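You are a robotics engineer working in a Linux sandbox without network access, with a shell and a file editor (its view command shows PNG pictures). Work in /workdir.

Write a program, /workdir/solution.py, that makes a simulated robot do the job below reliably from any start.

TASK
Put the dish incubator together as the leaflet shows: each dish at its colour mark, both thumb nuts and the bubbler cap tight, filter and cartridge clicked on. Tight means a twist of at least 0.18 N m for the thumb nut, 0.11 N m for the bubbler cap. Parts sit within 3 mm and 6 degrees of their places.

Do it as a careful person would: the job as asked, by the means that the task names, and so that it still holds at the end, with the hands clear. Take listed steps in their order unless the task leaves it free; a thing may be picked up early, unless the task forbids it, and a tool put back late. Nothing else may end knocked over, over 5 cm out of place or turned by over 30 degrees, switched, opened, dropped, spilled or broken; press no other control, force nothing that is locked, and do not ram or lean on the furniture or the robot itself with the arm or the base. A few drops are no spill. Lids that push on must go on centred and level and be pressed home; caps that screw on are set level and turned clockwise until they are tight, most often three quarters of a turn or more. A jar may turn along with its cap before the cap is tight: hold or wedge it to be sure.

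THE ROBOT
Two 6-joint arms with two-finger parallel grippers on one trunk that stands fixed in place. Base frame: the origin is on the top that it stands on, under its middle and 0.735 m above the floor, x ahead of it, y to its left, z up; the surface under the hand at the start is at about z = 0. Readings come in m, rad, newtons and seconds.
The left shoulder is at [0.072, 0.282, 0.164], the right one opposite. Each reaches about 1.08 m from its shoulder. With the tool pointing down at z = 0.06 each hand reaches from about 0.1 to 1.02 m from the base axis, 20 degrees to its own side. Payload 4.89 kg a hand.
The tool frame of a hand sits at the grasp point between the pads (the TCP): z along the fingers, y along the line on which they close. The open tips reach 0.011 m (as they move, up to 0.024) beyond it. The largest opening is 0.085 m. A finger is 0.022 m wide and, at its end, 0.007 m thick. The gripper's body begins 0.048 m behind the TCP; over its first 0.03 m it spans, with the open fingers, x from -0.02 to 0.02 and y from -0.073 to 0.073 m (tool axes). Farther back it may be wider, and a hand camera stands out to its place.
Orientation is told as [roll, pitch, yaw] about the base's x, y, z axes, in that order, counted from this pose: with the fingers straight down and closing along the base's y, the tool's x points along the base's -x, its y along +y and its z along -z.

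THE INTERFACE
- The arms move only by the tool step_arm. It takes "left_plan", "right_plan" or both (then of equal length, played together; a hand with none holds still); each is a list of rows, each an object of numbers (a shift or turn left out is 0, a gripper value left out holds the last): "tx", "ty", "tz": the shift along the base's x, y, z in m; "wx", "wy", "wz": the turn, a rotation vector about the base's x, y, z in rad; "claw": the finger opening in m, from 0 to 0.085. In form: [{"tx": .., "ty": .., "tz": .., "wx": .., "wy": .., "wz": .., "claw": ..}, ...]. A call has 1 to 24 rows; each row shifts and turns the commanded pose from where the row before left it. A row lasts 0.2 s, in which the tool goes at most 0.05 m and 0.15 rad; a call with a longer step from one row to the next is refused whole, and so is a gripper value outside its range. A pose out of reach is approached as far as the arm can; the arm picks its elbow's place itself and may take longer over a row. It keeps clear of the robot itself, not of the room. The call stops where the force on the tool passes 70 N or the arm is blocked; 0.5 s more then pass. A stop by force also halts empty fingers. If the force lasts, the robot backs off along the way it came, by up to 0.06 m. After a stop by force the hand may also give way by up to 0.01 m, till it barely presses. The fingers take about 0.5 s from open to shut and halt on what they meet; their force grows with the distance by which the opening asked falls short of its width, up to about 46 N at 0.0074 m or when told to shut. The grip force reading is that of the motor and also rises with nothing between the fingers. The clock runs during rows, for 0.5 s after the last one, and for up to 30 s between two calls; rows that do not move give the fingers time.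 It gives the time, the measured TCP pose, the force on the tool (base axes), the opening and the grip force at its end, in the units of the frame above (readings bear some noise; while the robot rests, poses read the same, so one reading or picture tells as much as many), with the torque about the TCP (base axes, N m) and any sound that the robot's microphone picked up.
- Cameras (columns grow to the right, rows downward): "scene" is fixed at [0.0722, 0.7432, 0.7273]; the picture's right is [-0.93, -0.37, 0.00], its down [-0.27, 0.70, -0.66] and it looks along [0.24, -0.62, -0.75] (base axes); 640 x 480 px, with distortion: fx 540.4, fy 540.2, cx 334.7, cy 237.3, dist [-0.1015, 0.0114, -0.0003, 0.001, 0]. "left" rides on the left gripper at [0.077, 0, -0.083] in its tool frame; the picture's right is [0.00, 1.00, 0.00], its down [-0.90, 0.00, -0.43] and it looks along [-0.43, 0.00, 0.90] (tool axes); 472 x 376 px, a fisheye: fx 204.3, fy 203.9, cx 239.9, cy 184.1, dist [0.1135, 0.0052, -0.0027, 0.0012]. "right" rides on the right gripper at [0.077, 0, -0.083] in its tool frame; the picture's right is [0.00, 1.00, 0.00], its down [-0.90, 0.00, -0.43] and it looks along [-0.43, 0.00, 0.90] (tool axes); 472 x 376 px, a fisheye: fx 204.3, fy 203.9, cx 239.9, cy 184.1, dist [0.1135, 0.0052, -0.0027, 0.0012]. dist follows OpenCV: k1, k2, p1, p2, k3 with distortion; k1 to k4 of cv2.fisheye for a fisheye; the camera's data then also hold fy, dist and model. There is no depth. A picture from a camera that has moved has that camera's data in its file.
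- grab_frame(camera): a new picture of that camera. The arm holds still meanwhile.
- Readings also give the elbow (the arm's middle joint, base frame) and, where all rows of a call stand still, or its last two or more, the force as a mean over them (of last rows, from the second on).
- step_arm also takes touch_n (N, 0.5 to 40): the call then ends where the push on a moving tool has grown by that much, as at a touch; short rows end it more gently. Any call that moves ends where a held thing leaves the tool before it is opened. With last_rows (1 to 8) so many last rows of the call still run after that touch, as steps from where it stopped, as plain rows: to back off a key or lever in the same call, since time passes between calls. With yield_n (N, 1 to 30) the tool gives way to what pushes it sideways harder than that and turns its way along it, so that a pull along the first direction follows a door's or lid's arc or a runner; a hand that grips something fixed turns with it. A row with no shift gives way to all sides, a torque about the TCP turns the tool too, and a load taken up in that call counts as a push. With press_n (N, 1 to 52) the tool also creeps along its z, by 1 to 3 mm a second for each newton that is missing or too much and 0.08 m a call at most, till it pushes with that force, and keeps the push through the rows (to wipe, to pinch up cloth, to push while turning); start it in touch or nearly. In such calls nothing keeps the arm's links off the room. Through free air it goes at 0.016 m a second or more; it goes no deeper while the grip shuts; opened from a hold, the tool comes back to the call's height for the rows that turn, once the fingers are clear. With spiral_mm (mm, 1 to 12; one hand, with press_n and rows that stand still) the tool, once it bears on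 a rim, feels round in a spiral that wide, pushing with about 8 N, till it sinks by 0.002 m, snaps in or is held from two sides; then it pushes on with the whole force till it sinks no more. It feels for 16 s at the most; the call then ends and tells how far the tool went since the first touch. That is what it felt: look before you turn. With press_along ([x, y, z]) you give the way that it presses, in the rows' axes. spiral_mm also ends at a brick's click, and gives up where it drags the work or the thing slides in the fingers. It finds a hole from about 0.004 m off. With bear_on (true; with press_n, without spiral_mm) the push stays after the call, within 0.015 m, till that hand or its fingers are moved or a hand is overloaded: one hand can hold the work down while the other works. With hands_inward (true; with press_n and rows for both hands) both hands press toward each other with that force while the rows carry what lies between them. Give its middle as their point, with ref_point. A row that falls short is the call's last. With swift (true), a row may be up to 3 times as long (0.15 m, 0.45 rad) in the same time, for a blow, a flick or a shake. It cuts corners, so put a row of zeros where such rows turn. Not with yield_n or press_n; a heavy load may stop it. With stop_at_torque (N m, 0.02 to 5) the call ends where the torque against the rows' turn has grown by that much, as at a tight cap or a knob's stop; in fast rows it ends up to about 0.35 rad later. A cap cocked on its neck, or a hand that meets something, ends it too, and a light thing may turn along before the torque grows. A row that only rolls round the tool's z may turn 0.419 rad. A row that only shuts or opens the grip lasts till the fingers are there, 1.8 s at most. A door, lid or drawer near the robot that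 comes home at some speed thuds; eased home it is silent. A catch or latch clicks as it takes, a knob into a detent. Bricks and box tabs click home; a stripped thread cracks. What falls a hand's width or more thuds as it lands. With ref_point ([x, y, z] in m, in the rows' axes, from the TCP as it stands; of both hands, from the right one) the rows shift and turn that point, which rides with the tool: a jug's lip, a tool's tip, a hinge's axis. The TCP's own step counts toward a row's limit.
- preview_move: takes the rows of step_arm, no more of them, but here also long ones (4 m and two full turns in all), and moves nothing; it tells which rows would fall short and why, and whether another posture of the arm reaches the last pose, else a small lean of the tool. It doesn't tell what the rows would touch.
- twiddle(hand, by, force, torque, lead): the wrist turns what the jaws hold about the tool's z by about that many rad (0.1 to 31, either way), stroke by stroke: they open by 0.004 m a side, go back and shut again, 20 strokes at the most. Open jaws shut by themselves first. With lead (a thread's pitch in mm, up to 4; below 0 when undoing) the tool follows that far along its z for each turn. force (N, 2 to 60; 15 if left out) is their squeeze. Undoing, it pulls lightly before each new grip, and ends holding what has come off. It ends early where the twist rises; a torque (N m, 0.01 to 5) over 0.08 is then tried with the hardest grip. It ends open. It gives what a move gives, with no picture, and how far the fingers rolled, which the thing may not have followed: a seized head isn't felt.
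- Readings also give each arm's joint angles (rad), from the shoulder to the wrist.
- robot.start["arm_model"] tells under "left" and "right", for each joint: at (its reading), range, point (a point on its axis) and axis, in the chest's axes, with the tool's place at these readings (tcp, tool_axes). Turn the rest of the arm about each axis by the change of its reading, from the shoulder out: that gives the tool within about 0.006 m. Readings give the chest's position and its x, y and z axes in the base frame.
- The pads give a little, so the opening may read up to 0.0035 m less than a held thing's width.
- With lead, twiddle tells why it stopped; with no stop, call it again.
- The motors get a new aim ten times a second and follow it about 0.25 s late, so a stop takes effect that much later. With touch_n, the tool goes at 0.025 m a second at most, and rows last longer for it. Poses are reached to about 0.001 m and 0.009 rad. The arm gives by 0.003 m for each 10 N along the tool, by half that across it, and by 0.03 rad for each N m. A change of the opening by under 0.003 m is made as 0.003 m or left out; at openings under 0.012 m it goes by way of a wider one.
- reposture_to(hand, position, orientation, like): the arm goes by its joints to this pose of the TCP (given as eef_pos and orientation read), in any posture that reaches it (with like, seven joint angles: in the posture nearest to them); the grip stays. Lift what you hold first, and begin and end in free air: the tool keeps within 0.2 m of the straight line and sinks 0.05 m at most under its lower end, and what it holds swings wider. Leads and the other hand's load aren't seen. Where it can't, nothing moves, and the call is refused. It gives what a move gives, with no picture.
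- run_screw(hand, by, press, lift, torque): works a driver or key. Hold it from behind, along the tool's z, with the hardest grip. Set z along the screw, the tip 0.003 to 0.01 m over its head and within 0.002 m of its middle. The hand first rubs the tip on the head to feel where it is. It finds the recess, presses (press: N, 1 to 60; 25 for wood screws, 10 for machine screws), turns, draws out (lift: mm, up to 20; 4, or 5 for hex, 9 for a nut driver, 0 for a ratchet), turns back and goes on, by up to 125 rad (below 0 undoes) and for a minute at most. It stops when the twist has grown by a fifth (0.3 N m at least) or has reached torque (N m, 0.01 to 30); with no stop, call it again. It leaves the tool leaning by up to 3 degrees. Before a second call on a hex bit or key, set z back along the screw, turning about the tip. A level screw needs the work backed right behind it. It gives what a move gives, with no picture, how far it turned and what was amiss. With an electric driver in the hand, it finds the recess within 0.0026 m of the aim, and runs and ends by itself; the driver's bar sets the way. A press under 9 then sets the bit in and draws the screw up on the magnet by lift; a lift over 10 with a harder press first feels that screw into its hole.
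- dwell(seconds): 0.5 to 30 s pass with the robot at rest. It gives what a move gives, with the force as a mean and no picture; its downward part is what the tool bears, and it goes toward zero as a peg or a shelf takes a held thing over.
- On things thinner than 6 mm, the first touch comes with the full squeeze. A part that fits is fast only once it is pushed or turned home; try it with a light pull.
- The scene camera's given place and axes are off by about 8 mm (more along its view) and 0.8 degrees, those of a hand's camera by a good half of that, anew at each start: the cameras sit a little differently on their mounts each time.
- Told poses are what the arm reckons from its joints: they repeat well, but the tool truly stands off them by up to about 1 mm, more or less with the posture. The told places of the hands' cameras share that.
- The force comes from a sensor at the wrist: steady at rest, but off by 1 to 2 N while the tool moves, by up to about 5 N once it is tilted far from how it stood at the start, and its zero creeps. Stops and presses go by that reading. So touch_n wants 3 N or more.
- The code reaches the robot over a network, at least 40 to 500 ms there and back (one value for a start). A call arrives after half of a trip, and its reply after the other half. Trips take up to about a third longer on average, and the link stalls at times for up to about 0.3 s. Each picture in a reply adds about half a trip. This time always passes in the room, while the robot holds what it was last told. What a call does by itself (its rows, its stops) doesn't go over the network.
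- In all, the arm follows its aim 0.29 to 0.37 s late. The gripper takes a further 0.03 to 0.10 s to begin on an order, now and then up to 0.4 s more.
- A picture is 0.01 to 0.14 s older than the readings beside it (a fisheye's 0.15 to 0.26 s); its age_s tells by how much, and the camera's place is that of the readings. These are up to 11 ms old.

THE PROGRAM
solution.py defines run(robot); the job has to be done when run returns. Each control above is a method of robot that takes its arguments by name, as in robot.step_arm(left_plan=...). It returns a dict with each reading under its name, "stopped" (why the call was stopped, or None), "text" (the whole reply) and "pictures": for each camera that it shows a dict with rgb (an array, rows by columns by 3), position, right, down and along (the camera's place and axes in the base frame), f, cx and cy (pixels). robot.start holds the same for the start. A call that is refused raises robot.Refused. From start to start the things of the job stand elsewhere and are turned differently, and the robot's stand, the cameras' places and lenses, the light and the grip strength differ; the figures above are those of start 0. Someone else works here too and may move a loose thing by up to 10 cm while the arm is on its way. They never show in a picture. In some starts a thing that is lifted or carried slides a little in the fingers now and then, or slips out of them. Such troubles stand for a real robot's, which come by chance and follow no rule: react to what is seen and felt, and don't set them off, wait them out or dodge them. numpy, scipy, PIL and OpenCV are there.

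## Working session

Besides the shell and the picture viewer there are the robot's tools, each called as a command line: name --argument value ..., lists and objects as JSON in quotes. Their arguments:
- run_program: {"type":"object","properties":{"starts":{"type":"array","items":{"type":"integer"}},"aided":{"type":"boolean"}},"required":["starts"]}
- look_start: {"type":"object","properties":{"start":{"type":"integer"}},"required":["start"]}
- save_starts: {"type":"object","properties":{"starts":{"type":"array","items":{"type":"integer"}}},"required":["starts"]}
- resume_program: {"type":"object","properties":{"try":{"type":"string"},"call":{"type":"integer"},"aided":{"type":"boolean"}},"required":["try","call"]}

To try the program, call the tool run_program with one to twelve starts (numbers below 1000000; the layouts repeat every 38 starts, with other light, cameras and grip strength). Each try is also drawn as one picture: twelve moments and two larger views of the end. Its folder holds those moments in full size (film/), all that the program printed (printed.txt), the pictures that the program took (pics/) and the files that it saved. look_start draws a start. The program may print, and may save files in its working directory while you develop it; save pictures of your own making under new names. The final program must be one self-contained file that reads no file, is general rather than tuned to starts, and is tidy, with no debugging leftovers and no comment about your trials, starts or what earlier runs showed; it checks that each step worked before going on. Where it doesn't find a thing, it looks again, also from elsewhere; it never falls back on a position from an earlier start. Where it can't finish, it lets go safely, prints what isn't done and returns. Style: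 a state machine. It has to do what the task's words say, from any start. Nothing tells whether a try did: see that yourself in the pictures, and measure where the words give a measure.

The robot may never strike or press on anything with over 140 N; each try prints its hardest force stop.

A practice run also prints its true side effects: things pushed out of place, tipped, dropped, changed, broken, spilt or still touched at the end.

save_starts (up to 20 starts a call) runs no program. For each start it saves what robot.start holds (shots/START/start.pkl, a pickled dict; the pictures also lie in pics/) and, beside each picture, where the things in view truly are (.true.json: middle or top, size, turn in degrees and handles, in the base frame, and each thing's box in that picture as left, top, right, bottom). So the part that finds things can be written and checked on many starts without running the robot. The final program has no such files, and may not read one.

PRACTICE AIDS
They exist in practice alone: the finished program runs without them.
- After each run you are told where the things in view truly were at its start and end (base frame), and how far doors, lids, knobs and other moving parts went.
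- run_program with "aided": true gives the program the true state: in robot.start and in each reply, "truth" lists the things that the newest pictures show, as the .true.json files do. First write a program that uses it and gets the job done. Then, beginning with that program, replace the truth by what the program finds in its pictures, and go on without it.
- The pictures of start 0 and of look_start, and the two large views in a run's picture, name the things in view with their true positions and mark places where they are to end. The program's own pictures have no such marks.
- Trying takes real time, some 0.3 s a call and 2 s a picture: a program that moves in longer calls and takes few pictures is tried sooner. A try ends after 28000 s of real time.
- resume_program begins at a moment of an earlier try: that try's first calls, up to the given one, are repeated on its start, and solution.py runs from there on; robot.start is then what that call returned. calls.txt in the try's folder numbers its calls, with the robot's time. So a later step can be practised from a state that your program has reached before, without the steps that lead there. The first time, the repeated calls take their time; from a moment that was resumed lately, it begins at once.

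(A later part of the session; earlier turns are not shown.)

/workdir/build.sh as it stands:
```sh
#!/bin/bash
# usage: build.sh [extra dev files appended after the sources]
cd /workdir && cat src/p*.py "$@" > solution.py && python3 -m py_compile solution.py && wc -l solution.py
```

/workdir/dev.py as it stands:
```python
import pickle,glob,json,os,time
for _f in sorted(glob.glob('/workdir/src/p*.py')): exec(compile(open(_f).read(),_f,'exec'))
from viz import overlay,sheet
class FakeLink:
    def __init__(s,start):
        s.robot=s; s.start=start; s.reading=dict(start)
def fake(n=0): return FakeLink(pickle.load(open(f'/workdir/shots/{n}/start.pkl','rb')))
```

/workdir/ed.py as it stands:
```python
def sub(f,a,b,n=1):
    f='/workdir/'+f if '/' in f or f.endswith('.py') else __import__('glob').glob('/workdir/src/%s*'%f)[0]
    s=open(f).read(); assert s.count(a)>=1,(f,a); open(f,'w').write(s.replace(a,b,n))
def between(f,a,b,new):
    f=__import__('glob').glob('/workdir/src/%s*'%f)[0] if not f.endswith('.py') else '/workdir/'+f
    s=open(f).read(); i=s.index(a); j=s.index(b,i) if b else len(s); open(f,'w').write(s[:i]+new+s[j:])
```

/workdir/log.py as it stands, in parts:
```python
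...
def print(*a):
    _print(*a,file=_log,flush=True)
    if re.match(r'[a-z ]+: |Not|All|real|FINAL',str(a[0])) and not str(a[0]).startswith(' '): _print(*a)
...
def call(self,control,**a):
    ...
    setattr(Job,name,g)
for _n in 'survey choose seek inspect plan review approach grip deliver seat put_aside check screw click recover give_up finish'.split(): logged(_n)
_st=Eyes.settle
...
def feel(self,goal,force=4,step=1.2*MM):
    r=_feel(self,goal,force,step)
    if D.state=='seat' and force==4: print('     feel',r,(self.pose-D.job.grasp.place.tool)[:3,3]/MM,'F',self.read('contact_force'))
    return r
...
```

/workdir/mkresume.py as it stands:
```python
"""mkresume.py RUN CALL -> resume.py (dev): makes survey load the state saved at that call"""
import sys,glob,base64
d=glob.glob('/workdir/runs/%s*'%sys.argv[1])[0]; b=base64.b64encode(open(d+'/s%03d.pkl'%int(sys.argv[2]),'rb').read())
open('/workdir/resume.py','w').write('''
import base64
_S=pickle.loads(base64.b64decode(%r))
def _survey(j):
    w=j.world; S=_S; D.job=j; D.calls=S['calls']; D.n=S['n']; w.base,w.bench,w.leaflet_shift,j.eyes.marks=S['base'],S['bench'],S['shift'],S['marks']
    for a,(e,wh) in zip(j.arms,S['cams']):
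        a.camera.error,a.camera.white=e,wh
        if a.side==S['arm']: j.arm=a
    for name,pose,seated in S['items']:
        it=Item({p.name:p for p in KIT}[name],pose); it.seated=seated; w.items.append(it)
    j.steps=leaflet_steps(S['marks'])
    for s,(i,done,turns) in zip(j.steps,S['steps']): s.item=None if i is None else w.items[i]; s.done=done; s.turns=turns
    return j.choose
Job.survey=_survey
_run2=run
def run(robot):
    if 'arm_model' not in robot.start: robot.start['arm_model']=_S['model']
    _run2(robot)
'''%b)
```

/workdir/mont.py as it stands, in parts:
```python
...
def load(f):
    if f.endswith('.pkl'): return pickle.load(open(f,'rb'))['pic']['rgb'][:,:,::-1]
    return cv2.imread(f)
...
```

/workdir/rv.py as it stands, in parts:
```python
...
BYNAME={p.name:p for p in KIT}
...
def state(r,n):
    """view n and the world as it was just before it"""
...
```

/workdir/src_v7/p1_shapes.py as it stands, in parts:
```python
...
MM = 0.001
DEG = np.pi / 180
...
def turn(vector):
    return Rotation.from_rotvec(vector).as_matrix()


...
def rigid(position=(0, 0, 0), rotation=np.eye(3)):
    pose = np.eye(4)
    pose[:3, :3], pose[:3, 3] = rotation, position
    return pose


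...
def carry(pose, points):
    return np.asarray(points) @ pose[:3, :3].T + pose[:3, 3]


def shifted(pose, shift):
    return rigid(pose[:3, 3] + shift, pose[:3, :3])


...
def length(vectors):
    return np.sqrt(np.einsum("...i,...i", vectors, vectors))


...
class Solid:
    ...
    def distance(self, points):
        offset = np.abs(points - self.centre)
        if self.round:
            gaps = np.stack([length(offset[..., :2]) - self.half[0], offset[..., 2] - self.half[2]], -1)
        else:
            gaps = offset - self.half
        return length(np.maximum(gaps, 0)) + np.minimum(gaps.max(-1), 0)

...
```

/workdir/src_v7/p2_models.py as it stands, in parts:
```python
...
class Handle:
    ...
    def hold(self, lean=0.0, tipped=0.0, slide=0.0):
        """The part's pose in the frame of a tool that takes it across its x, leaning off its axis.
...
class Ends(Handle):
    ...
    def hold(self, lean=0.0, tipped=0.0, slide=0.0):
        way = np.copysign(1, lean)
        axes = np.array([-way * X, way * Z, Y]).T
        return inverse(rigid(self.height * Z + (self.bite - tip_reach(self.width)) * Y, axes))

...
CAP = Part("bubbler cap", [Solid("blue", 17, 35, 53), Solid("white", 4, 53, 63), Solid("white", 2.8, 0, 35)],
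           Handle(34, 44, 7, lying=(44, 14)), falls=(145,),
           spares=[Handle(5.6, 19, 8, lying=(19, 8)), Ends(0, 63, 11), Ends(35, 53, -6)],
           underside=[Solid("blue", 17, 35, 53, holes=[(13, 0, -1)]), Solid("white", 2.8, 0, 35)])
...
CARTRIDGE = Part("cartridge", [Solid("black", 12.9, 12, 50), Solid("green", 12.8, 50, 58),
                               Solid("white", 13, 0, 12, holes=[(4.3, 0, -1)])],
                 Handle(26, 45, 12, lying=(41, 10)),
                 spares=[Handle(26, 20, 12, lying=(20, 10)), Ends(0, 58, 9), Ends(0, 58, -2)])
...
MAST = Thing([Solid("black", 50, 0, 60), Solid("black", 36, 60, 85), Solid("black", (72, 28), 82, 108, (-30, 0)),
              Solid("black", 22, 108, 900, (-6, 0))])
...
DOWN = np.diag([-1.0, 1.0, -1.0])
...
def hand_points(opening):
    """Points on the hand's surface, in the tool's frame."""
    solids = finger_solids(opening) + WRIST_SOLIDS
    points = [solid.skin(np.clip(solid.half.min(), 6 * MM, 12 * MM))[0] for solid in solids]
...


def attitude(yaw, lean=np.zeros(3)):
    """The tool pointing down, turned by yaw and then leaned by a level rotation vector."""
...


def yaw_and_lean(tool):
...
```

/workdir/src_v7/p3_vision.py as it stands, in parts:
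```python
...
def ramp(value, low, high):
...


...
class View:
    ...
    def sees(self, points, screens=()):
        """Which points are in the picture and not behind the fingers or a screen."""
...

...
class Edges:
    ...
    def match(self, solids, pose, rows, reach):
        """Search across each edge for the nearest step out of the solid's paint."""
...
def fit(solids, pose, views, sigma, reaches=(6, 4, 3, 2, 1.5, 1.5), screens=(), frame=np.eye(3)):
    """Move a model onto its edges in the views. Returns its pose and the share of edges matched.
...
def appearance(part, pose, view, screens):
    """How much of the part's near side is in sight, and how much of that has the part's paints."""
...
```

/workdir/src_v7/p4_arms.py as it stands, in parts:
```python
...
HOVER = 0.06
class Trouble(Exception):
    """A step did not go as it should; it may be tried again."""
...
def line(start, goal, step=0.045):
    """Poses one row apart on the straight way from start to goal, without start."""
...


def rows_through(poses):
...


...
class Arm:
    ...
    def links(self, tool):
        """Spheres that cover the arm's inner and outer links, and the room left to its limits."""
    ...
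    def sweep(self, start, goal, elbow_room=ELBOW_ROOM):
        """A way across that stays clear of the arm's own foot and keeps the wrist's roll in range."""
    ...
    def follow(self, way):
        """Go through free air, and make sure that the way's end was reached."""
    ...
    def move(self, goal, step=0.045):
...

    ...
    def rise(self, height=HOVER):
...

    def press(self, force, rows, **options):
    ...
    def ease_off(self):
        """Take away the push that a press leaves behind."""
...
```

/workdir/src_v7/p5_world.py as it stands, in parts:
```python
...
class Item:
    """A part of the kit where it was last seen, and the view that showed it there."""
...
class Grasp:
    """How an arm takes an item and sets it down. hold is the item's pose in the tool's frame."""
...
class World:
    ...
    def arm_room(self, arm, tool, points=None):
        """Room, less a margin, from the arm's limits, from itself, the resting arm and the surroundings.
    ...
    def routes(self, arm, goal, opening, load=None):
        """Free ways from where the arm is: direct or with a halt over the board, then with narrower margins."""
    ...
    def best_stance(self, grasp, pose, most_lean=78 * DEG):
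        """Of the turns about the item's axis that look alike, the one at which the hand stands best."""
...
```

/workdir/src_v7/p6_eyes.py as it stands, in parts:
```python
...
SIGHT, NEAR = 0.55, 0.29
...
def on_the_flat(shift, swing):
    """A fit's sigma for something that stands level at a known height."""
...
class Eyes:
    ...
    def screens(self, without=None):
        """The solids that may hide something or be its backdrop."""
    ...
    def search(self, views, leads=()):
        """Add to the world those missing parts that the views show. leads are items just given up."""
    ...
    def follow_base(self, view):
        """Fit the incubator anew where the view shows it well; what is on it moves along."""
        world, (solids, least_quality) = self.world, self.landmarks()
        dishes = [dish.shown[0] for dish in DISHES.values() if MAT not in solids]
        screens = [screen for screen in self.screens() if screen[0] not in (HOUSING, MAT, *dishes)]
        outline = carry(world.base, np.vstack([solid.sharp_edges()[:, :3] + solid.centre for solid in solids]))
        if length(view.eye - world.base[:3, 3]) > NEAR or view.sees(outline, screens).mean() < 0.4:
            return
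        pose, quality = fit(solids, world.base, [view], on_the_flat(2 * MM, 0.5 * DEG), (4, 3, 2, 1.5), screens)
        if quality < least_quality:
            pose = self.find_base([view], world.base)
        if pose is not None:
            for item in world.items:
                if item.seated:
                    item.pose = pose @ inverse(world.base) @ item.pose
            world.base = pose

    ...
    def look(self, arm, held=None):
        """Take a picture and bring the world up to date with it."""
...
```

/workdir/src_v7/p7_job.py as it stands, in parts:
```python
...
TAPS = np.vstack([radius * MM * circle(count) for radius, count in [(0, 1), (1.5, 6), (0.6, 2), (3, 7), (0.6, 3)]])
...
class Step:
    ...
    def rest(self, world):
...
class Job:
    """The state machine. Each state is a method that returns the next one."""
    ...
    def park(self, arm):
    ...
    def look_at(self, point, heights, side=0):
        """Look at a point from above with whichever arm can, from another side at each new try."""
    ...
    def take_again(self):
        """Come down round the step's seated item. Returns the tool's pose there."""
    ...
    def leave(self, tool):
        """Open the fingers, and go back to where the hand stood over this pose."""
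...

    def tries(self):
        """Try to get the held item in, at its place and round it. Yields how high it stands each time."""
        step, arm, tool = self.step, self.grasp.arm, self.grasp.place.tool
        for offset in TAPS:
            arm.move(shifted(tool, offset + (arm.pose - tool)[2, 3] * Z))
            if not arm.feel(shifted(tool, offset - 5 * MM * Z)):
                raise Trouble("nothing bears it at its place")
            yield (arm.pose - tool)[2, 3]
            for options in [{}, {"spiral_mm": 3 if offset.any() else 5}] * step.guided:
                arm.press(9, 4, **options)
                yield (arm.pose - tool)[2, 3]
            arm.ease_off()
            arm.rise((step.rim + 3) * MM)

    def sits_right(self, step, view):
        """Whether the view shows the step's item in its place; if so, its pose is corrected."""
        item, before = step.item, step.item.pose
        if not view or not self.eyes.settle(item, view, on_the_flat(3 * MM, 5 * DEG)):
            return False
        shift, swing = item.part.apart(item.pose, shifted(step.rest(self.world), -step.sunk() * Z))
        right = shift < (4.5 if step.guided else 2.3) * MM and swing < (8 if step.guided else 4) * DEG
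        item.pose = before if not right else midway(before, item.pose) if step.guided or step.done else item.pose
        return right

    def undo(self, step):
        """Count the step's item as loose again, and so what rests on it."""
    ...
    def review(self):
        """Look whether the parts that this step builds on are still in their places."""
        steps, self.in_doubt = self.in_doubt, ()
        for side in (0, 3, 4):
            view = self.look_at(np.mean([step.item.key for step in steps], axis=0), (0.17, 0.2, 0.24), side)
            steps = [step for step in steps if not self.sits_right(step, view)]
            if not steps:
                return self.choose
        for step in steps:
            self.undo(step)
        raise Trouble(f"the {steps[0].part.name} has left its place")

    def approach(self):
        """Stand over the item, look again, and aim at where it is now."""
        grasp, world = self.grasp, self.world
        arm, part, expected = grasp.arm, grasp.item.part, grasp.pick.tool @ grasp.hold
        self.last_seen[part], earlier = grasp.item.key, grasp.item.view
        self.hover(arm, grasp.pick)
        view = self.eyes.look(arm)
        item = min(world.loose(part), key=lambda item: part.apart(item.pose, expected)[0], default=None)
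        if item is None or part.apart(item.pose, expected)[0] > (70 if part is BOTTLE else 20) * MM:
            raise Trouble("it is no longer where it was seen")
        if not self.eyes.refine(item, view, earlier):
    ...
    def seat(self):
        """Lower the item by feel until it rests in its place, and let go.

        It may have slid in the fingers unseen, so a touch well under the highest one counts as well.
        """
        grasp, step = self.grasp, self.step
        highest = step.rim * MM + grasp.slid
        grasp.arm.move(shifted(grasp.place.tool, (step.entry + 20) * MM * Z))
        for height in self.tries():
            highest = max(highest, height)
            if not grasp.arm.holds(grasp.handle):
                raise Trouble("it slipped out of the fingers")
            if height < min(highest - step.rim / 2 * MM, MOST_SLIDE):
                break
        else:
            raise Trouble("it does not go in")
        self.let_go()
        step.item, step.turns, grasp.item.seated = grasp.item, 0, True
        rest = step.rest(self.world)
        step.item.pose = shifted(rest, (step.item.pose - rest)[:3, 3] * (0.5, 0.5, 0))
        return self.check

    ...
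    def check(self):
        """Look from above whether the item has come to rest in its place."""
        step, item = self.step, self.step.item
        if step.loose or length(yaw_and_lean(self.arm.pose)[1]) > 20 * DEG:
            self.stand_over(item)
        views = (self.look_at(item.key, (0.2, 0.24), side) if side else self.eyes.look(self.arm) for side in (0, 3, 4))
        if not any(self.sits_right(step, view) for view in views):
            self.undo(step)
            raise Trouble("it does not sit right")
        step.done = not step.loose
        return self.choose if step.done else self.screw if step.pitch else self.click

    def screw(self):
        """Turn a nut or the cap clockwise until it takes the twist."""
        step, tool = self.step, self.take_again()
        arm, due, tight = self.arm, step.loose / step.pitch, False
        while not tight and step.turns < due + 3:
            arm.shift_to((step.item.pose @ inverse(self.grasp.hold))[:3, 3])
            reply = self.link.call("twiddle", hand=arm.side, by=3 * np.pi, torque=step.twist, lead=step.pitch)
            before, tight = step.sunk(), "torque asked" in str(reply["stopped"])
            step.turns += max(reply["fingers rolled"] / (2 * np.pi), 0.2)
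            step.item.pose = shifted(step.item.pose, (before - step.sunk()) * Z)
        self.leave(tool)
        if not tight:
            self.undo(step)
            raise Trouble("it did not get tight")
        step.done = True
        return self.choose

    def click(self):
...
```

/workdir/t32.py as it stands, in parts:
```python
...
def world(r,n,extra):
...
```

View /workdir/view/a.png

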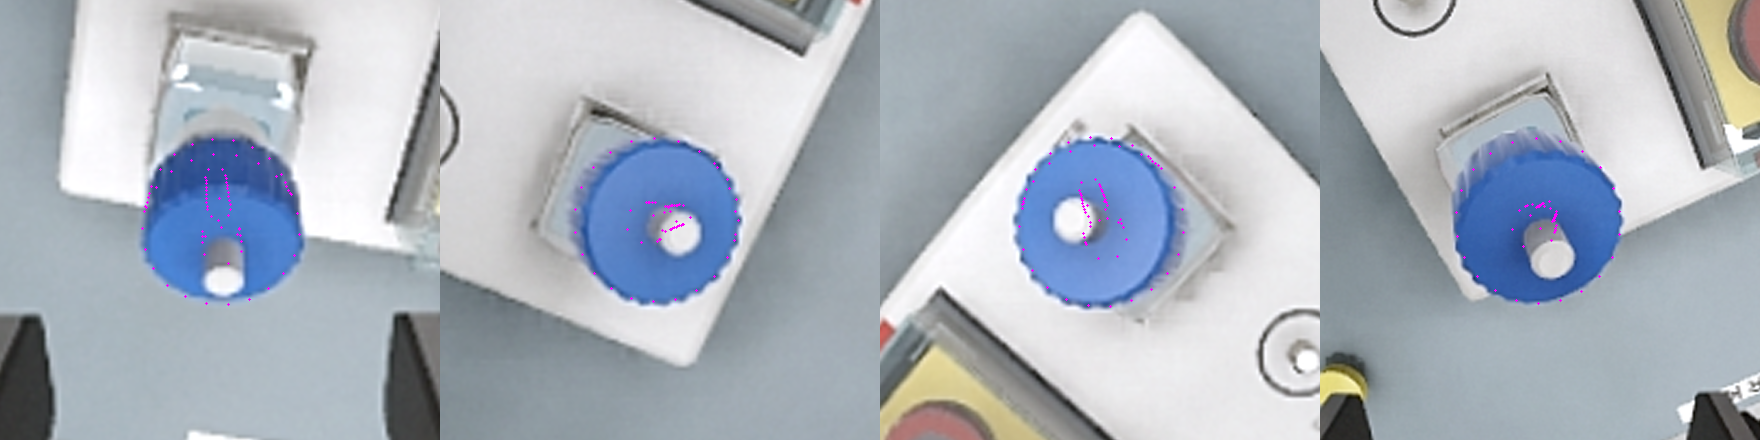

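```bash
cd /workdir && cat > t67.py <<'E'
import re,glob,collections,numpy as np
D=collections.defaultdict(list)
for f in sorted(glob.glob('runs/03[0248]_*/log.txt')):
    t=[]; last=''
    for l in open(f):
        m=re.search(r'rolled: ([\d.]+)',l)
        if m: t.append(float(m[1]))
        if 'settle' in l: last=l
        m=re.match(r'screw +(\D+?) +c\d+',l)
        if m: D[m[1]].append((round(sum(t)/2/np.pi,1),f.split('/')[1][4:],re.search(r'tilt \S+',last)[0][7:])); t=[]
for k,v in D.items():
    v.sort(); print(k,len(v),v[:6],v[-6:],[x for x in v if int(x[2])>2])
E
python3 t67.py
```

```text
thumb nut 92 [(5.9, 'start108', '0'), (5.9, 'start147', '0'), (5.9, 'start161', '0'), (5.9, 'start170', '0'), (5.9, 'start180', '0'), (6.0, 'start108', '0')] [(6.1, 'start159', '0'), (6.1, 'start160', '0'), (6.1, 'start160', '0'), (6.1, 'start167', '0'), (6.1, 'start168', '0'), (6.1, 'start169', '0')] []
bubbler cap 43 [(2.9, 'start166', '0'), (3.0, 'start108', '0'), (3.0, 'start116', '0'), (3.0, 'start120', '0'), (3.0, 'start122', '0'), (3.0, 'start124', '0')] [(3.0, 'start171', '0'), (3.0, 'start179', '0'), (3.0, 'start180', '0'), (3.0, 'start224', '0'), (3.0, 'start83', '0'), (3.5, 'start130', '10')] [(3.5, 'start130', '10')]
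```

```bash
cd /workdir && cat ed.py && python3 - <<'E'
from ed import *
between('p7','    def tries(self):','    def sits_right(self','''    def tries(self):
        """Try to get the held item in, at its place and round it.

        Yields how high it stands each time, and whether that height can be taken for the rim's.
        """
        step, arm, tool = self.step, self.grasp.arm, self.grasp.place.tool
        for offset in TAPS:
            arm.move(shifted(tool, offset + (arm.pose - tool)[2, 3] * Z))
            if not arm.feel(shifted(tool, offset - 5 * MM * Z)):
                raise Trouble("nothing bears it at its place")
            yield (arm.pose - tool)[2, 3], not step.guided
            for options in [{}, {"spiral_mm": 3 if offset.any() else 5}] * step.guided:
                arm.press(9, 4, **options)
                yield (arm.pose - tool)[2, 3], not options
            arm.ease_off()
            arm.rise((step.rim + 3) * MM)

''')
sub('p7','''        for height in self.tries():
            highest = max(highest, height)
''','''        for height, square in self.tries():
            highest = max(highest, height * square)
''')
between('p7','        views = (self.look_at(item.key, (0.2, 0.24), side) if side','    def screw(self):','''        for side in (0, 3, 4):
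            view = self.look_at(item.key, (0.2, 0.24), side) if side else self.eyes.look(self.arm)
            if self.sits_right(step, view):
                step.done = not step.loose
                return self.choose if step.done else self.screw if step.pitch else self.click
        if item.part is CAP and view and appearance(CAP, item.pose, view, self.eyes.screens(item))[1] > 0.4:
            return self.straighten
        self.undo(step)
        raise Trouble("it does not sit right")

    def straighten(self):
        """Turn a cocked nut or cap backward: the grips from all sides right it and centre it."""
        tool = self.take_again()
        self.link.call("twiddle", hand=self.arm.side, by=-(self.step.turns + 1) * 2 * np.pi)
        self.step.item.pose, self.step.turns = self.step.rest(self.world), 0
        self.leave(tool)
        raise Trouble("it sat askew")

''')
sub('p7','''            raise Trouble("it did not get tight")
        step.done = True
        return self.choose
''','''            raise Trouble("it did not get tight")
        step.done = step.turns > due / 3
        return self.choose if step.done else self.straighten
''')
sub('p6','''        if length(view.eye - world.base[:3, 3]) > NEAR or view.sees(outline, screens).mean() < 0.4:
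            return
        pose, quality = fit(solids, world.base, [view], on_the_flat(2 * MM, 0.5 * DEG), (4, 3, 2, 1.5), screens)
''','''        trust = ramp(view.sees(outline, screens).mean(), 0.4, 0.7)
        if length(view.eye - world.base[:3, 3]) > NEAR or not trust:
            return
        sigma = on_the_flat(2 * MM * trust, 0.5 * DEG * trust)
        pose, quality = fit(solids, world.base, [view], sigma, (4, 3, 2, 1.5), screens)
''')
E
sed -i 's/put_aside check screw/put_aside check straighten screw/' log.py
python3 mkresume.py 038_start162 370
cat > fix162.py <<'E'

_sv3=Job.survey
def _survey3(j):
    n=_sv3(j); s=[s for s in j.steps if s.part is CAP][0]; s.item=[i for i in j.world.items if i.part is CAP][0]; s.item.seated=True
    return n
Job.survey=_survey3
E
./build.sh log.py resume.py fix162.py; sed -n 368,372p runs/038_start162/calls.txt | cut -c1-150
```

```text
def sub(f,a,b,n=1):
    f='/workdir/'+f if '/' in f or f.endswith('.py') else __import__('glob').glob('/workdir/src/%s*'%f)[0]
    s=open(f).read(); assert s.count(a)>=1,(f,a); open(f,'w').write(s.replace(a,b,n))
def between(f,a,b,new):
    f=__import__('glob').glob('/workdir/src/%s*'%f)[0] if not f.endswith('.py') else '/workdir/'+f
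    s=open(f).read(); i=s.index(a); j=s.index(b,i) if b else len(s); open(f,'w').write(s[:i]+new+s[j:])
2272 solution.py
368 1081.6 s step_arm
369 1082.9 s step_arm
370 1083.1 s grab_frame
371 1083.8 s preview_move
372 1089.4 s step_arm
```

resume_program --try "038_start162" --call 370 --aided true

```text
start 162: the program ran to its end; ended at 1458 s after 113 calls; force stops 0; side effects: none; picture: runs/039_start162/film.png
truly, at the start (base frame, m): dish plate middle [0.357, 0.058, 0.015], turned 112.0 degrees; dish plate middle [0.112, 0.215, 0.015], turned 175.0 degrees; blue culture dish middle [0.257, -0.317, 0.015], turned 110.0 degrees; red culture dish middle [0.303, -0.235, 0.015], turned -162.0 degrees; green culture dish middle [0.325, -0.311, 0.015], turned -77.0 degrees; yellow culture dish middle [0.247, -0.263, 0.015], turned -77.0 degrees; chamber cover middle [0.315, 0.206, 0.037], turned -77.0 degrees; humidifier bottle middle [0.382, -0.078, 0.042], turned 153.0 degrees; thumb nut middle [0.29, -0.447, 0.015], turned 179.0 degrees; thumb nut middle [0.303, -0.373, 0.015], turned -158.0 degrees; bubbler cap middle [0.499, -0.382, 0.025], turned -37.0 degrees; gas filter middle [0.384, -0.283, 0.024], turned 42.0 degrees; carbon cartridge middle [0.518, -0.297, 0.021], turned 16.0 degrees; incubator leaflet middle [0.567, 0.008, 0.133], turned -77.0 degrees; incubator kit board middle [0.305, -0.054, 0.023], turned -77.0 degrees; incubator base middle [0.235, -0.07, 0.055], turned -77.0 degrees
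truly, at the end (base frame, m): dish plate middle [0.233, -0.062, 0.055], turned -77.0 degrees; dish plate middle [0.211, 0.021, 0.055], turned -77.0 degrees; blue culture dish middle [0.237, 0.027, 0.064], turned 84.0 degrees; red culture dish middle [0.259, -0.055, 0.064], turned -48.0 degrees; green culture dish middle [0.186, 0.017, 0.064], turned -46.0 degrees; yellow culture dish middle [0.207, -0.068, 0.064], turned -24.0 degrees; chamber cover middle [0.223, -0.02, 0.077], turned -77.0 degrees; humidifier bottle middle [0.286, -0.15, 0.082], turned -166.0 degrees; thumb nut middle [0.179, -0.03, 0.093], turned -130.0 degrees; thumb nut middle [0.265, -0.01, 0.093], turned -154.0 degrees; bubbler cap middle [0.286, -0.15, 0.099], turned -10.0 degrees; gas filter middle [0.286, -0.15, 0.137], turned 116.0 degrees; carbon cartridge middle [0.217, -0.176, 0.081], turned 155.0 degrees; incubator base middle [0.234, -0.071, 0.055], turned -76.0 degrees; incubator kit board middle [0.305, -0.054, 0.023], turned -77.0 degrees; incubator leaflet middle [0.567, 0.008, 0.133], turned -77.0 degrees
bubbler cap: it sat askew
bubbler cap: it sat askew
cartridge: the right hand did not get where it was sent: out of reach
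cartridge: the right hand did not get where it was sent: out of reach
cartridge: the right hand did not get where it was sent: out of reach
cartridge: the right hand did not get where it was sent: out of reach
cartridge: the right hand did not get where it was sent: out of reach
cartridge: the right hand did not get where it was sent: out of reach
cartridge: the right hand did not get where it was sent: out of reach
Not done: cartridge
real 958 s, calls 483, pictures 81
```

```bash
cd /workdir; cut -c1-420 runs/039_start162/log.txt | sed -E 's/ +/ /g' | head -70
```

```text
 settle bubbler cap m 0.51 d[6.2 1.7 0. ] a0.0 err[ 1.5 2.5 -2.5] tilt 0/17 yaw 0 base[-0.6 0.5]
 settle bubbler cap m -0.05 d[ 4.1 1.3 -0. ] a0.0 err[-0.8 1.8 -2.5] tilt 0/17 yaw 0 base[-0.4 0.5]
 settle bubbler cap m -0.10 d[3.2 1.6 0. ] a0.0 err[-1.7 2.1 -2.5] tilt 0/17 yaw 0 base[-0.4 0.5]
check bubbler cap c382 v67 t1105 r2121 cpu0.7 
 . twiddle ['fingers rolled: -6.283'] z 139.0
straighten bubbler cap c390 v70 t1150 r2234 cpu0.3 
bubbler cap: it sat askew
recover bubbler cap c390 v70 t1150 r2234 cpu0.0 
 settle bubbler cap m 0.52 d[5.9 2.6 0. ] a0.0 err[ 2.5 2.6 -2.5] tilt 0/17 yaw 0 base[-0.5 1. ]
 settle bubbler cap m 0.46 d[ 6.2 2.3 -0. ] a0.0 err[ 2.7 2.3 -2.5] tilt 0/17 yaw 0 base[-0.5 1. ]
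 settle bubbler cap m -0.08 d[4. 2.1 0. ] a0.0 err[ 0.5 1.3 -2.5] tilt 0/17 yaw 0 base[-0.5 0.3]
check bubbler cap c401 v70 t1167 r2260 cpu0.6 
 . twiddle ['fingers rolled: -6.283'] z 137.9
straighten bubbler cap c409 v73 t1213 r2372 cpu0.2 
bubbler cap: it sat askew
recover bubbler cap c409 v73 t1213 r2372 cpu0.0 
 settle bubbler cap m 0.59 d[3.3 1.2 0. ] a0.0 err[ 2. 1.7 -2.5] tilt 0/12 yaw 0 base[-0.3 0.5]
check bubbler cap c411 v73 t1215 r2376 cpu0.3 
 . twiddle ['fingers rolled: 9.425'] z 139.0
 . twiddle ['fingers rolled: 9.425'] z 128.7
 . twiddle ['fingers rolled: 2.74', 'stopped: the twist at the wrist rose to the torque asked for'] z 128.1
screw bubbler cap c422 v74 t1336 r2741 cpu0.2 
inspect gas filter c426 v74 t1341 r2749 cpu1.4 
plan gas filter c428 v75 t1341 r2752 cpu0.6 right lean 0/0 gap 10.2/10.2 aside False
approach gas filter c431 v75 t1348 r2761 cpu0.5 err[-0.1 1. -0. ] tilt 0/0 yaw 0
grip gas filter c434 v76 t1356 r2772 cpu0.0 w 30.0
 settle bubbler cap m 0.67 d[-1.3 -1.3 -0. ] a0.0 err[-1.3 0.8 0.5] tilt 0/0 yaw 0 base[-0.7 0.5]
deliver gas filter c436 v76 t1360 r2782 cpu0.2 hold err[ 0.1 -0. 0.4] tilt 0/1 yaw 0 base[-0.7 0.5]
 feel True [0.4 0.4 8.2] F [-0.3 -0.3 0.2]
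 . step_arm ['the right tool went since the first touch: [-0.0002, -0.001, -0.008]', 'stopped in row 4 (right hand): it sank and bears again, or is held from two sides'] z 155.8
seat gas filter c443 v77 t1376 r2827 cpu0.0 
 settle gas filter m 0.72 d[-0.5 0. -0. ] a0.0 err[-0.7 1.1 -0. ] tilt 0/0 yaw 0 base[-0.5 0.9]
check gas filter c445 v77 t1378 r2830 cpu0.2 
 . step_arm ['heard: snap'] z 155.1
click gas filter c454 v78 t1396 r2875 cpu0.0 
inspect cartridge c458 v78 t1401 r2883 cpu0.7 
plan cartridge c460 v79 t1401 r2886 cpu0.4 right lean 30/60 gap 9.3/7.6 aside False
approach cartridge c463 v79 t1407 r2895 cpu0.6 err[ 0.2 1.1 -0.2] tilt 90/90 yaw 0
grip cartridge c466 v80 t1414 r2908 cpu0.0 w 25.6
deliver cartridge c468 v80 t1419 r2924 cpu0.2 hold err[-0.7 -0.2 0.1] tilt 0/1 yaw 0 base[-0.5 0.9]
 feel True [1.1 0.2 5.3] F [-0.4 -2.8 3. ]
 . step_arm ['the right tool went since the first touch: [-0.0046, -0.0011, -0.0059]', 'stopped in row 4 (right hand): it sank and bears again, or is held from two sides'] z 96.1
seat cartridge c475 v81 t1446 r3032 cpu0.1 
 follow miss [-13.3 15.6 -13.8] at [ 206. -159.7 156.2] -15.071587455890578 t: 1447.7 ; left_eef_pos: [0.3306, 0.219, 0.6202] ; left_orientation: [-0.005, -0.005, 0.002] ; left_contact_force: [-0.4, -0.5, 0.0] ; left_ft_torque: [0.07, -0.07, 0.03] ; left_grip_width: 0.0323 ; left_gripper_force: 0.0 ; left_joint angles: [0.227, -0.162, 0.0, 0.944, 0.787, 1.566, 0.229] ; left_elbow: [-0.0089, 0.4289, 0.5828] ; r
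check cartridge c476 v81 t1448 r3034 cpu0.2 
cartridge: the right hand did not get where it was sent: out of reach
recover cartridge c476 v81 t1448 r3034 cpu0.0 
 follow miss [-13.4 15.5 -13.9] at [ 205.9 -159.8 156.1] -14.956995896864413 t: 1449.2 ; left_eef_pos: [0.3306, 0.219, 0.6202] ; left_orientation: [-0.005, -0.005, 0.004] ; left_contact_force: [0.0, -0.6, 0.0] ; left_ft_torque: [0.09, -0.02, 0.03] ; left_grip_width: 0.0323 ; left_gripper_force: 0.1 ; left_joint angles: [0.227, -0.162, 0.0, 0.944, 0.787, 1.566, 0.229] ; left_elbow: [-0.0089, 0.4289, 0.5828] ; ri
check cartridge c477 v81 t1449 r3036 cpu0.2 
cartridge: the right hand did not get where it was sent: out of reach
recover cartridge c477 v81 t1449 r3036 cpu0.0 
 follow miss [-13.4 15.5 -13.9] at [ 205.9 -159.8 156.1] -15.071587455890578 t: 1450.7 ; left_eef_pos: [0.3306, 0.219, 0.6202] ; left_orientation: [-0.005, -0.005, 0.004] ; left_contact_force: [-0.2, -0.6, 0.0] ; left_ft_torque: [0.08, -0.04, 0.03] ; left_grip_width: 0.0323 ; left_gripper_force: 0.0 ; left_joint angles: [0.227, -0.162, 0.0, 0.944, 0.787, 1.566, 0.229] ; left_elbow: [-0.0089, 0.4289, 0.5828] ; r
check cartridge c478 v81 t1451 r3038 cpu0.3 
cartridge: the right hand did not get where it was sent: out of reach
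recover cartridge c478 v81 t1451 r3038 cpu0.0 
 follow miss [-13.4 15.5 -13.9] at [ 205.9 -159.8 156.1] -14.956995896864413 t: 1452.2 ; left_eef_pos: [0.3306, 0.219, 0.6202] ; left_orientation: [-0.005, -0.005, 0.004] ; left_contact_force: [-0.1, -0.4, 0.0] ; left_ft_torque: [0.06, -0.02, 0.03] ; left_grip_width: 0.0323 ; left_gripper_force: 0.0 ; left_joint angles: [0.227, -0.162, 0.0, 0.944, 0.787, 1.566, 0.229] ; left_elbow: [-0.0089, 0.4289, 0.5828] ; r
check cartridge c479 v81 t1452 r3040 cpu0.2 
cartridge: the right hand did not get where it was sent: out of reach
recover cartridge c479 v81 t1452 r3040 cpu0.0 
 follow miss [-13.4 15.5 -13.9] at [ 205.9 -159.8 156.1] -14.956995896864413 t: 1453.6 ; left_eef_pos: [0.3306, 0.219, 0.6202] ; left_orientation: [-0.005, -0.005, 0.004] ; left_contact_force: [-0.1, -0.6, 0.0] ; left_ft_torque: [0.09, -0.02, 0.03] ; left_grip_width: 0.0323 ; left_gripper_force: 0.0 ; left_joint angles: [0.227, -0.162, 0.0, 0.944, 0.787, 1.566, 0.229] ; left_elbow: [-0.0089, 0.4289, 0.5828] ; r
check cartridge c480 v81 t1454 r3042 cpu0.2 
cartridge: the right hand did not get where it was sent: out of reach
recover cartridge c480 v81 t1454 r3042 cpu0.0 
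 follow miss [-13.4 15.5 -13.9] at [ 205.9 -159.8 156.1] -15.071587455890578 t: 1455.1 ; left_eef_pos: [0.3306, 0.219, 0.6202] ; left_orientation: [-0.005, -0.005, 0.004] ; left_contact_force: [-0.2, -0.7, -0.1] ; left_ft_torque: [0.1, -0.04, 0.03] ; left_grip_width: 0.0323 ; left_gripper_force: 0.1 ; left_joint angles: [0.227, -0.162, 0.0, 0.944, 0.787, 1.566, 0.229] ; left_elbow: [-0.0089, 0.4289, 0.5828] ; r
check cartridge c481 v81 t1455 r3045 cpu0.3 
cartridge: the right hand did not get where it was sent: out of reach
recover cartridge c481 v81 t1455 r3045 cpu0.0 
 follow miss [-13.4 15.5 -13.9] at [ 205.9 -159.8 156.1] -15.071587455890578 t: 1456.6 ; left_eef_pos: [0.3306, 0.219, 0.6202] ; left_orientation: [-0.005, -0.005, 0.004] ; left_contact_force: [0.0, -0.7, -0.1] ; left_ft_torque: [0.09, -0.01, 0.03] ; left_grip_width: 0.0323 ; left_gripper_force: 0.1 ; left_joint angles: [0.227, -0.162, 0.0, 0.944, 0.787, 1.566, 0.229] ; left_elbow: [-0.0089, 0.4289, 0.5828] ; r
check cartridge c482 v81 t1457 r3048 cpu0.2 
cartridge: the right hand did not get where it was sent: out of reach
```

```bash
cd /workdir && grep -m2 "follow miss" runs/039_start162/log.txt | cut -c380-1100; tail -22 runs/039_start162/log.txt | cut -c1-200| head -8; ls runs/039_start162 | tr '\n' ' '; tail -12 runs/039_start162/calls.txt
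```

```text
left_elbow: [-0.0089, 0.4289, 0.5828] ; right_eef_pos: [0.206, -0.1597, 0.1562] ; right_orientation: [0.089, -1.154, -0.321] ; right_contact_force: [-0.4, -3.6, 3.1] ; right_ft_torque: [0.27, 0.3, 0.42] ; right_grip_width: 0.0464 ; right_gripper_force: 0.1 ; right_joint angles: [1.356, -0.047, 0.0, 2.63, 2.562, 2.726, 1.634] ; right_elbow: [0.0491, -0.4379, 0.5889] ; right hand out of reach, approached as far as the arm can: row 2 (row 2: the arm would meet the robot's body; short by 0.012 m and 0.0 rad) ; right joints allow a turn about the tool's z of: [1.396, 0.0] ; chest position: [0.0002, -0.0001, 0.164] ; chest axes: [[1.0, 0.0, 0
eft_elbow: [-0.0089, 0.4289, 0.5828] ; right_eef_pos: [0.2059, -0.1598, 0.1561] ; right_orientation: [0.089, -1.154, -0.319] ; right_contact_force: [-0.2, -3.4, 2.9] ; right_ft_torque: [0.27, 0.3, 0.4] ; right_grip_width: 0.0464 ; right_gripper_force: 0.0 ; right_joint angles: [1.358, -0.047, 0.0, 2.632, 2.564, 2.726, 1.634] ; right_elbow: [0.0491, -0.4379, 0.5889] ; right hand out of reach, approached as far as the arm can: row 2 (row 2: the arm would meet the robot's body; short by 0.012 m and 0.0 rad) ; right joints allow a turn about the tool's z of: [1.396, 0.0] ; chest position: [0.0002, -0.0001, 0.164] ; chest axes: [[1.0, 0.0, 0
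cartridge: the right hand did not get where it was sent: out of reach
recover  cartridge   c478 v81 t1451 r3038 cpu0.0 
     follow miss [-13.4  15.5 -13.9] at [ 205.9 -159.8  156.1] -14.956995896864413 t: 1452.2 ; left_eef_pos: [0.3306, 0.219, 0.6202] ; left_orientation: [-0.005, -0.005, 0.004] ; left_contact_force: [
check    cartridge   c479 v81 t1452 r3040 cpu0.2 
cartridge: the right hand did not get where it was sent: out of reach
recover  cartridge   c479 v81 t1452 r3040 cpu0.0 
     follow miss [-13.4  15.5 -13.9] at [ 205.9 -159.8  156.1] -14.956995896864413 t: 1453.6 ; left_eef_pos: [0.3306, 0.219, 0.6202] ; left_orientation: [-0.005, -0.005, 0.004] ; left_contact_force: [
check    cartridge   c480 v81 t1454 r3042 cpu0.2 
calls.txt film film.png log.txt pics printed.txt s370.pkl s390.pkl s409.pkl s422.pkl s454.pkl s476.pkl s477.pkl s478.pkl s479.pkl s480.pkl s481.pkl solution.py v067.pkl v068.pkl v069.pkl v070.pkl v071.pkl v072.pkl v073.pkl v074.pkl v075.pkl v076.pkl v077.pkl v078.pkl v079.pkl v080.pkl 472 1428.4 s step_arm
473 1442.8 s step_arm
474 1444.6 s step_arm
475 1446.2 s step_arm
476 1447.7 s step_arm
477 1449.2 s step_arm
478 1450.7 s step_arm
479 1452.2 s step_arm
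480 1453.6 s step_arm
481 1455.1 s step_arm
482 1456.6 s step_arm
483 1457.9 s step_arm
```

```bash
cd /workdir && cat > t68.py <<'E'
from rv import *
S=pickle.load(open('runs/039_start162/s476.pkl','rb'))
v,w,e=state('039_start162',80)
for a in w.arms: a.shoulder=np.add(S['model'][a.side]['point'][0],(0,0,.164)); a.rest=rigid(a.shoulder+(0.27,0.2*a.mirror,0.456),DOWN)
w.items=[]
for name,pose,seated in S['items']:
    it=Item(BYNAME[name],pose); it.seated=seated; w.items.append(it)
a=w.arms[1]; L=a.link
L.reading['right_eef_pos']=[0.206,-0.1597,0.1562]; L.reading['right_orientation']=[0.089,-1.154,-0.321]; L.reading['right_grip_width']=.0464
def mast(t):
    o=a.links(t)[1]; g=MAST.distance(o[:,:3])-o[:,3]; return '%.1f #%d %s'%(g.min()/MM,g.argmin(),o[g.argmin()]/MM)
print(a.shoulder,mast(a.pose),w.arm_room(a,a.pose)/MM)
it=[i for i in w.items if i.part is CARTRIDGE][0]
g=Grasp(a,it,it.part.handle,it.part.handle.hold()); st=w.best_stance(g,it.pose)
print('deliver tool',v.tool[:3,3]/MM,mast(v.tool))
for way in w.routes(a,shifted(st.tool,HOVER*Z),.046):
    print(way and len(way))
    if way:
        for t in way[:5]: print('   ',t[:3,3]/MM,yaw_and_lean(t)[0]/DEG//1,yaw_and_lean(t)[1]/DEG,mast(t))
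E
python3 t68.py; grep -h "preview" runs/03[48]*/log.txt | sed -E 's/.*\((row [0-9]+: )?([^;)]*).*/\2/' | sort | uniq -c; grep -c "preview" runs/03[48]*/log.txt | grep -v ":0"
```

```text
[ 0.1 -0.4  0.2] 36.6 #17 [  -9.9 -110.6  253.8   52. ] 3.3326887964423846
deliver tool [ 203.6 -169.9  129.5] 40.7 #17 [   1.5 -114.4  250.5   52. ]
15
    [ 206.  -159.7  156.2] -16.0 [-14.7 -64.6   0. ] 36.6 #17 [  -9.9 -110.6  253.8   52. ]
    [ 211.7 -149.6  156.2] -16.0 [-14.7 -64.6   0. ] 26.5 #17 [  -4.3 -100.5  253.8   52. ]
    [ 213.3 -150.5  157.5] -12.0 [-13.4 -58.7   0. ] 31.0 #17 [   8.5 -104.   277.7   52. ]
    [ 214.9 -151.5  158.7] -8.0 [-12.  -52.8   0. ] 37.9 #17 [  23.5 -107.9  300.3   52. ]
    [ 216.5 -152.4  160. ] -5.0 [-10.7 -47.    0. ] 47.7 #17 [  40.7 -112.4  321.4   52. ]
21
    [ 206.  -159.7  156.2] -16.0 [-14.7 -64.6   0. ] 36.6 #17 [  -9.9 -110.6  253.8   52. ]
    [ 211.7 -149.6  156.2] -16.0 [-14.7 -64.6   0. ] 26.5 #17 [  -4.3 -100.5  253.8   52. ]
    [ 223.3 -154.5  170.4] -12.0 [-13.2 -58.1   0. ] 37.2 #17 [  19.8 -108.2  292.8   52. ]
    [ 235.  -159.4  184.6] -9.0 [-11.8 -51.7   0. ] 53.9 #17 [  46.6 -116.5  330.3   52. ]
    [ 246.7 -164.3  198.7] -6.0 [-10.3 -45.2   0. ] 75.8 #17 [  75.9 -125.4  365.8   52. ]
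23
    [ 206.  -159.7  156.2] -16.0 [-14.7 -64.6   0. ] 36.6 #17 [  -9.9 -110.6  253.8   52. ]
    [ 211.7 -149.6  156.2] -16.0 [-14.7 -64.6   0. ] 26.5 #17 [  -4.3 -100.5  253.8   52. ]
    [ 218.3 -141.6  168. ] -11.0 [-13.5 -59.2   0. ] 22.6 #17 [ 12.5 -94.8 286.4  52. ]
    [ 224.9 -133.6  179.8] -6.0 [-12.2 -53.8   0. ] 22.9 #17 [ 31.2 -89.5 318.   52. ]
    [ 231.5 -125.5  191.6] -2.0 [-11.  -48.4   0. ] 28.3 #18 [ 40.5 -82.1 358.   44. ]
22
    [ 206.  -159.7  156.2] -16.0 [-14.7 -64.6   0. ] 36.6 #17 [  -9.9 -110.6  253.8   52. ]
    [ 211.7 -149.6  156.2] -16.0 [-14.7 -64.6   0. ] 26.5 #17 [  -4.3 -100.5  253.8   52. ]
    [ 232.  -152.3  170.4] -12.0 [-13.2 -58.1   0. ] 37.5 #17 [  28.5 -106.   292.8   52. ]
    [ 252.4 -154.9  184.6] -9.0 [-11.8 -51.7   0. ] 58.0 #18 [  52.4 -109.4  339.3   44. ]
    [ 272.8 -157.6  198.7] -6.0 [-10.3 -45.2   0. ] 85.8 #18 [  91.5 -116.3  376.1   44. ]
24
    [ 206.  -159.7  156.2] -16.0 [-14.7 -64.6   0. ] 36.6 #17 [  -9.9 -110.6  253.8   52. ]
    [ 211.7 -149.6  156.2] -16.0 [-14.7 -64.6   0. ] 26.5 #17 [  -4.3 -100.5  253.8   52. ]
    [ 225.5 -139.7  168. ] -11.0 [-13.5 -59.2   0. ] 22.4 #17 [ 19.7 -92.9 286.4  52. ]
    [ 239.4 -129.8  179.8] -7.0 [-12.2 -53.8   0. ] 26.0 #18 [ 33.7 -83.  326.6  44. ]
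    [ 253.3 -119.9  191.6] -3.0 [-11.  -48.4   0. ] 36.5 #18 [ 62.3 -76.5 358.   44. ]
15
    [ 206.  -159.7  156.2] -16.0 [-14.7 -64.6   0. ] 36.6 #17 [  -9.9 -110.6  253.8   52. ]
    [ 211.7 -149.6  156.2] -16.0 [-14.7 -64.6   0. ] 26.5 #17 [  -4.3 -100.5  253.8   52. ]
    [ 213.3 -150.5  157.5] -12.0 [-13.4 -58.7   0. ] 31.0 #17 [   8.5 -104.   277.7   52. ]
    [ 214.9 -151.5  158.7] -8.0 [-12.  -52.8   0. ] 37.9 #17 [  23.5 -107.9  300.3   52. ]
    [ 216.5 -152.4  160. ] -5.0 [-10.7 -47.    0. ] 47.7 #17 [  40.7 -112.4  321.4   52. ]
21
    [ 206.  -159.7  156.2] -16.0 [-14.7 -64.6   0. ] 36.6 #17 [  -9.9 -110.6  253.8   52. ]
    [ 211.7 -149.6  156.2] -16.0 [-14.7 -64.6   0. ] 26.5 #17 [  -4.3 -100.5  253.8   52. ]
    [ 223.3 -154.5  170.4] -12.0 [-13.2 -58.1   0. ] 37.2 #17 [  19.8 -108.2  292.8   52. ]
    [ 235.  -159.4  184.6] -9.0 [-11.8 -51.7   0. ] 53.9 #17 [  46.6 -116.5  330.3   52. ]
    [ 246.7 -164.3  198.7] -6.0 [-10.3 -45.2   0. ] 75.8 #17 [  75.9 -125.4  365.8   52. ]
23
    [ 206.  -159.7  156.2] -16.0 [-14.7 -64.6   0. ] 36.6 #17 [  -9.9 -110.6  253.8   52. ]
    [ 211.7 -149.6  156.2] -16.0 [-14.7 -64.6   0. ] 26.5 #17 [  -4.3 -100.5  253.8   52. ]
    [ 218.3 -141.6  168. ] -11.0 [-13.5 -59.2   0. ] 22.6 #17 [ 12.5 -94.8 286.4  52. ]
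    [ 224.9 -133.6  179.8] -6.0 [-12.2 -53.8   0. ] 22.9 #17 [ 31.2 -89.5 318.   52. ]
    [ 231.5 -125.5  191.6] -2.0 [-11.  -48.4   0. ] 28.3 #18 [ 40.5 -82.1 358.   44. ]
22
    [ 206.  -159.7  156.2] -16.0 [-14.7 -64.6   0. ] 36.6 #17 [  -9.9 -110.6  253.8   52. ]
    [ 211.7 -149.6  156.2] -16.0 [-14.7 -64.6   0. ] 26.5 #17 [  -4.3 -100.5  253.8   52. ]
    [ 232.  -152.3  170.4] -12.0 [-13.2 -58.1   0. ] 37.5 #17 [  28.5 -106.   292.8   52. ]
    [ 252.4 -154.9  184.6] -9.0 [-11.8 -51.7   0. ] 58.0 #18 [  52.4 -109.4  339.3   44. ]
    [ 272.8 -157.6  198.7] -6.0 [-10.3 -45.2   0. ] 85.8 #18 [  91.5 -116.3  376.1   44. ]
24
    [ 206.  -159.7  156.2] -16.0 [-14.7 -64.6   0. ] 36.6 #17 [  -9.9 -110.6  253.8   52. ]
    [ 211.7 -149.6  156.2] -16.0 [-14.7 -64.6   0. ] 26.5 #17 [  -4.3 -100.5  253.8   52. ]
    [ 225.5 -139.7  168. ] -11.0 [-13.5 -59.2   0. ] 22.4 #17 [ 19.7 -92.9 286.4  52. ]
    [ 239.4 -129.8  179.8] -7.0 [-12.2 -53.8   0. ] 26.0 #18 [ 33.7 -83.  326.6  44. ]
    [ 253.3 -119.9  191.6] -3.0 [-11.  -48.4   0. ] 36.5 #18 [ 62.3 -76.5 358.   44. ]
      4 the arm would meet the other arm
      3 the arm would meet the robot's body
runs/038_start159/log.txt:2
runs/038_start168/log.txt:2
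runs/038_start169/log.txt:1
runs/038_start224/log.txt:2
```

```bash
cd /workdir && cat > expm.py <<'E'

def run(robot):
    import re
    np.set_printoptions(precision=0,suppress=True,linewidth=200)
    j=Job(robot); w=j.world
    for a in j.arms: j.park(a)
    a=j.arms[1]
    a.follow(a.sweep(a.pose,rigid((.3,-.2,.3),DOWN)))
    for lean,dirn,z,yaw in [(66,-15,.156,-15),(66,-15,.10,-15),(66,-15,.25,-15),(66,-15,.35,-15),(45,-15,.156,-15),(45,-15,.06,-15),(30,-15,.156,-15),(66,15,.156,15),(66,-45,.156,-45),(66,-45,.156,135),(45,-60,.1,-60),(45,-60,.1,120),(0,0,.06,0),(0,0,.06,90),(0,0,.06,180),(0,0,.2,0),(0,0,.2,90),(0,0,.2,180),(30,90,.06,90)]:
      for az in (-90,-45,0):
        R=attitude(yaw*DEG,turn(dirn*DEG*Z)@(-lean*DEG*Y)); d=turn(az*DEG*Z)@X
        poses=[]
        for r in np.arange(.22,.05,-.008)[:20]:
            p=r*d+a.HAND*R[:,2]; p[2]=z; poses.append(rigid(p,R))
        lead=line(a.pose,poses[0]); lead=[lead[i] for i in np.linspace(0,len(lead)-1,5).round().astype(int)[1:4]]
        try: t=robot.preview_move(right_plan=rows_through([a.pose,*lead,*poses]))['text']
        except robot.Refused as e: print('refused',e); continue
        m=re.search(r'row (\d+) \((.*?)\)',re.sub(r'\s+',' ',t))
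        if not m: print(lean,dirn,z,yaw,az,'all ok'); continue
        k=int(m[1])-4
        if k<=0: print(lean,dirn,z,yaw,az,'early',k,m[2][:50]); continue
        T=poses[k-1]; i,o,_=a.links(T); g=MAST.distance(o[:,:3])-o[:,3]; h=carry(T,hand_points(.085)); gh=MAST.distance(h)
        print(lean,dirn,z,yaw,az,'last ok: link %.0f #%d %s hand %.0f %s'%(g.min()/MM,g.argmin(),o[g.argmin(),:3]/MM,gh.min()/MM,h[gh.argmin()]/MM),m[2][:42])
E
./build.sh expm.py
```

```text
2162 solution.py
```

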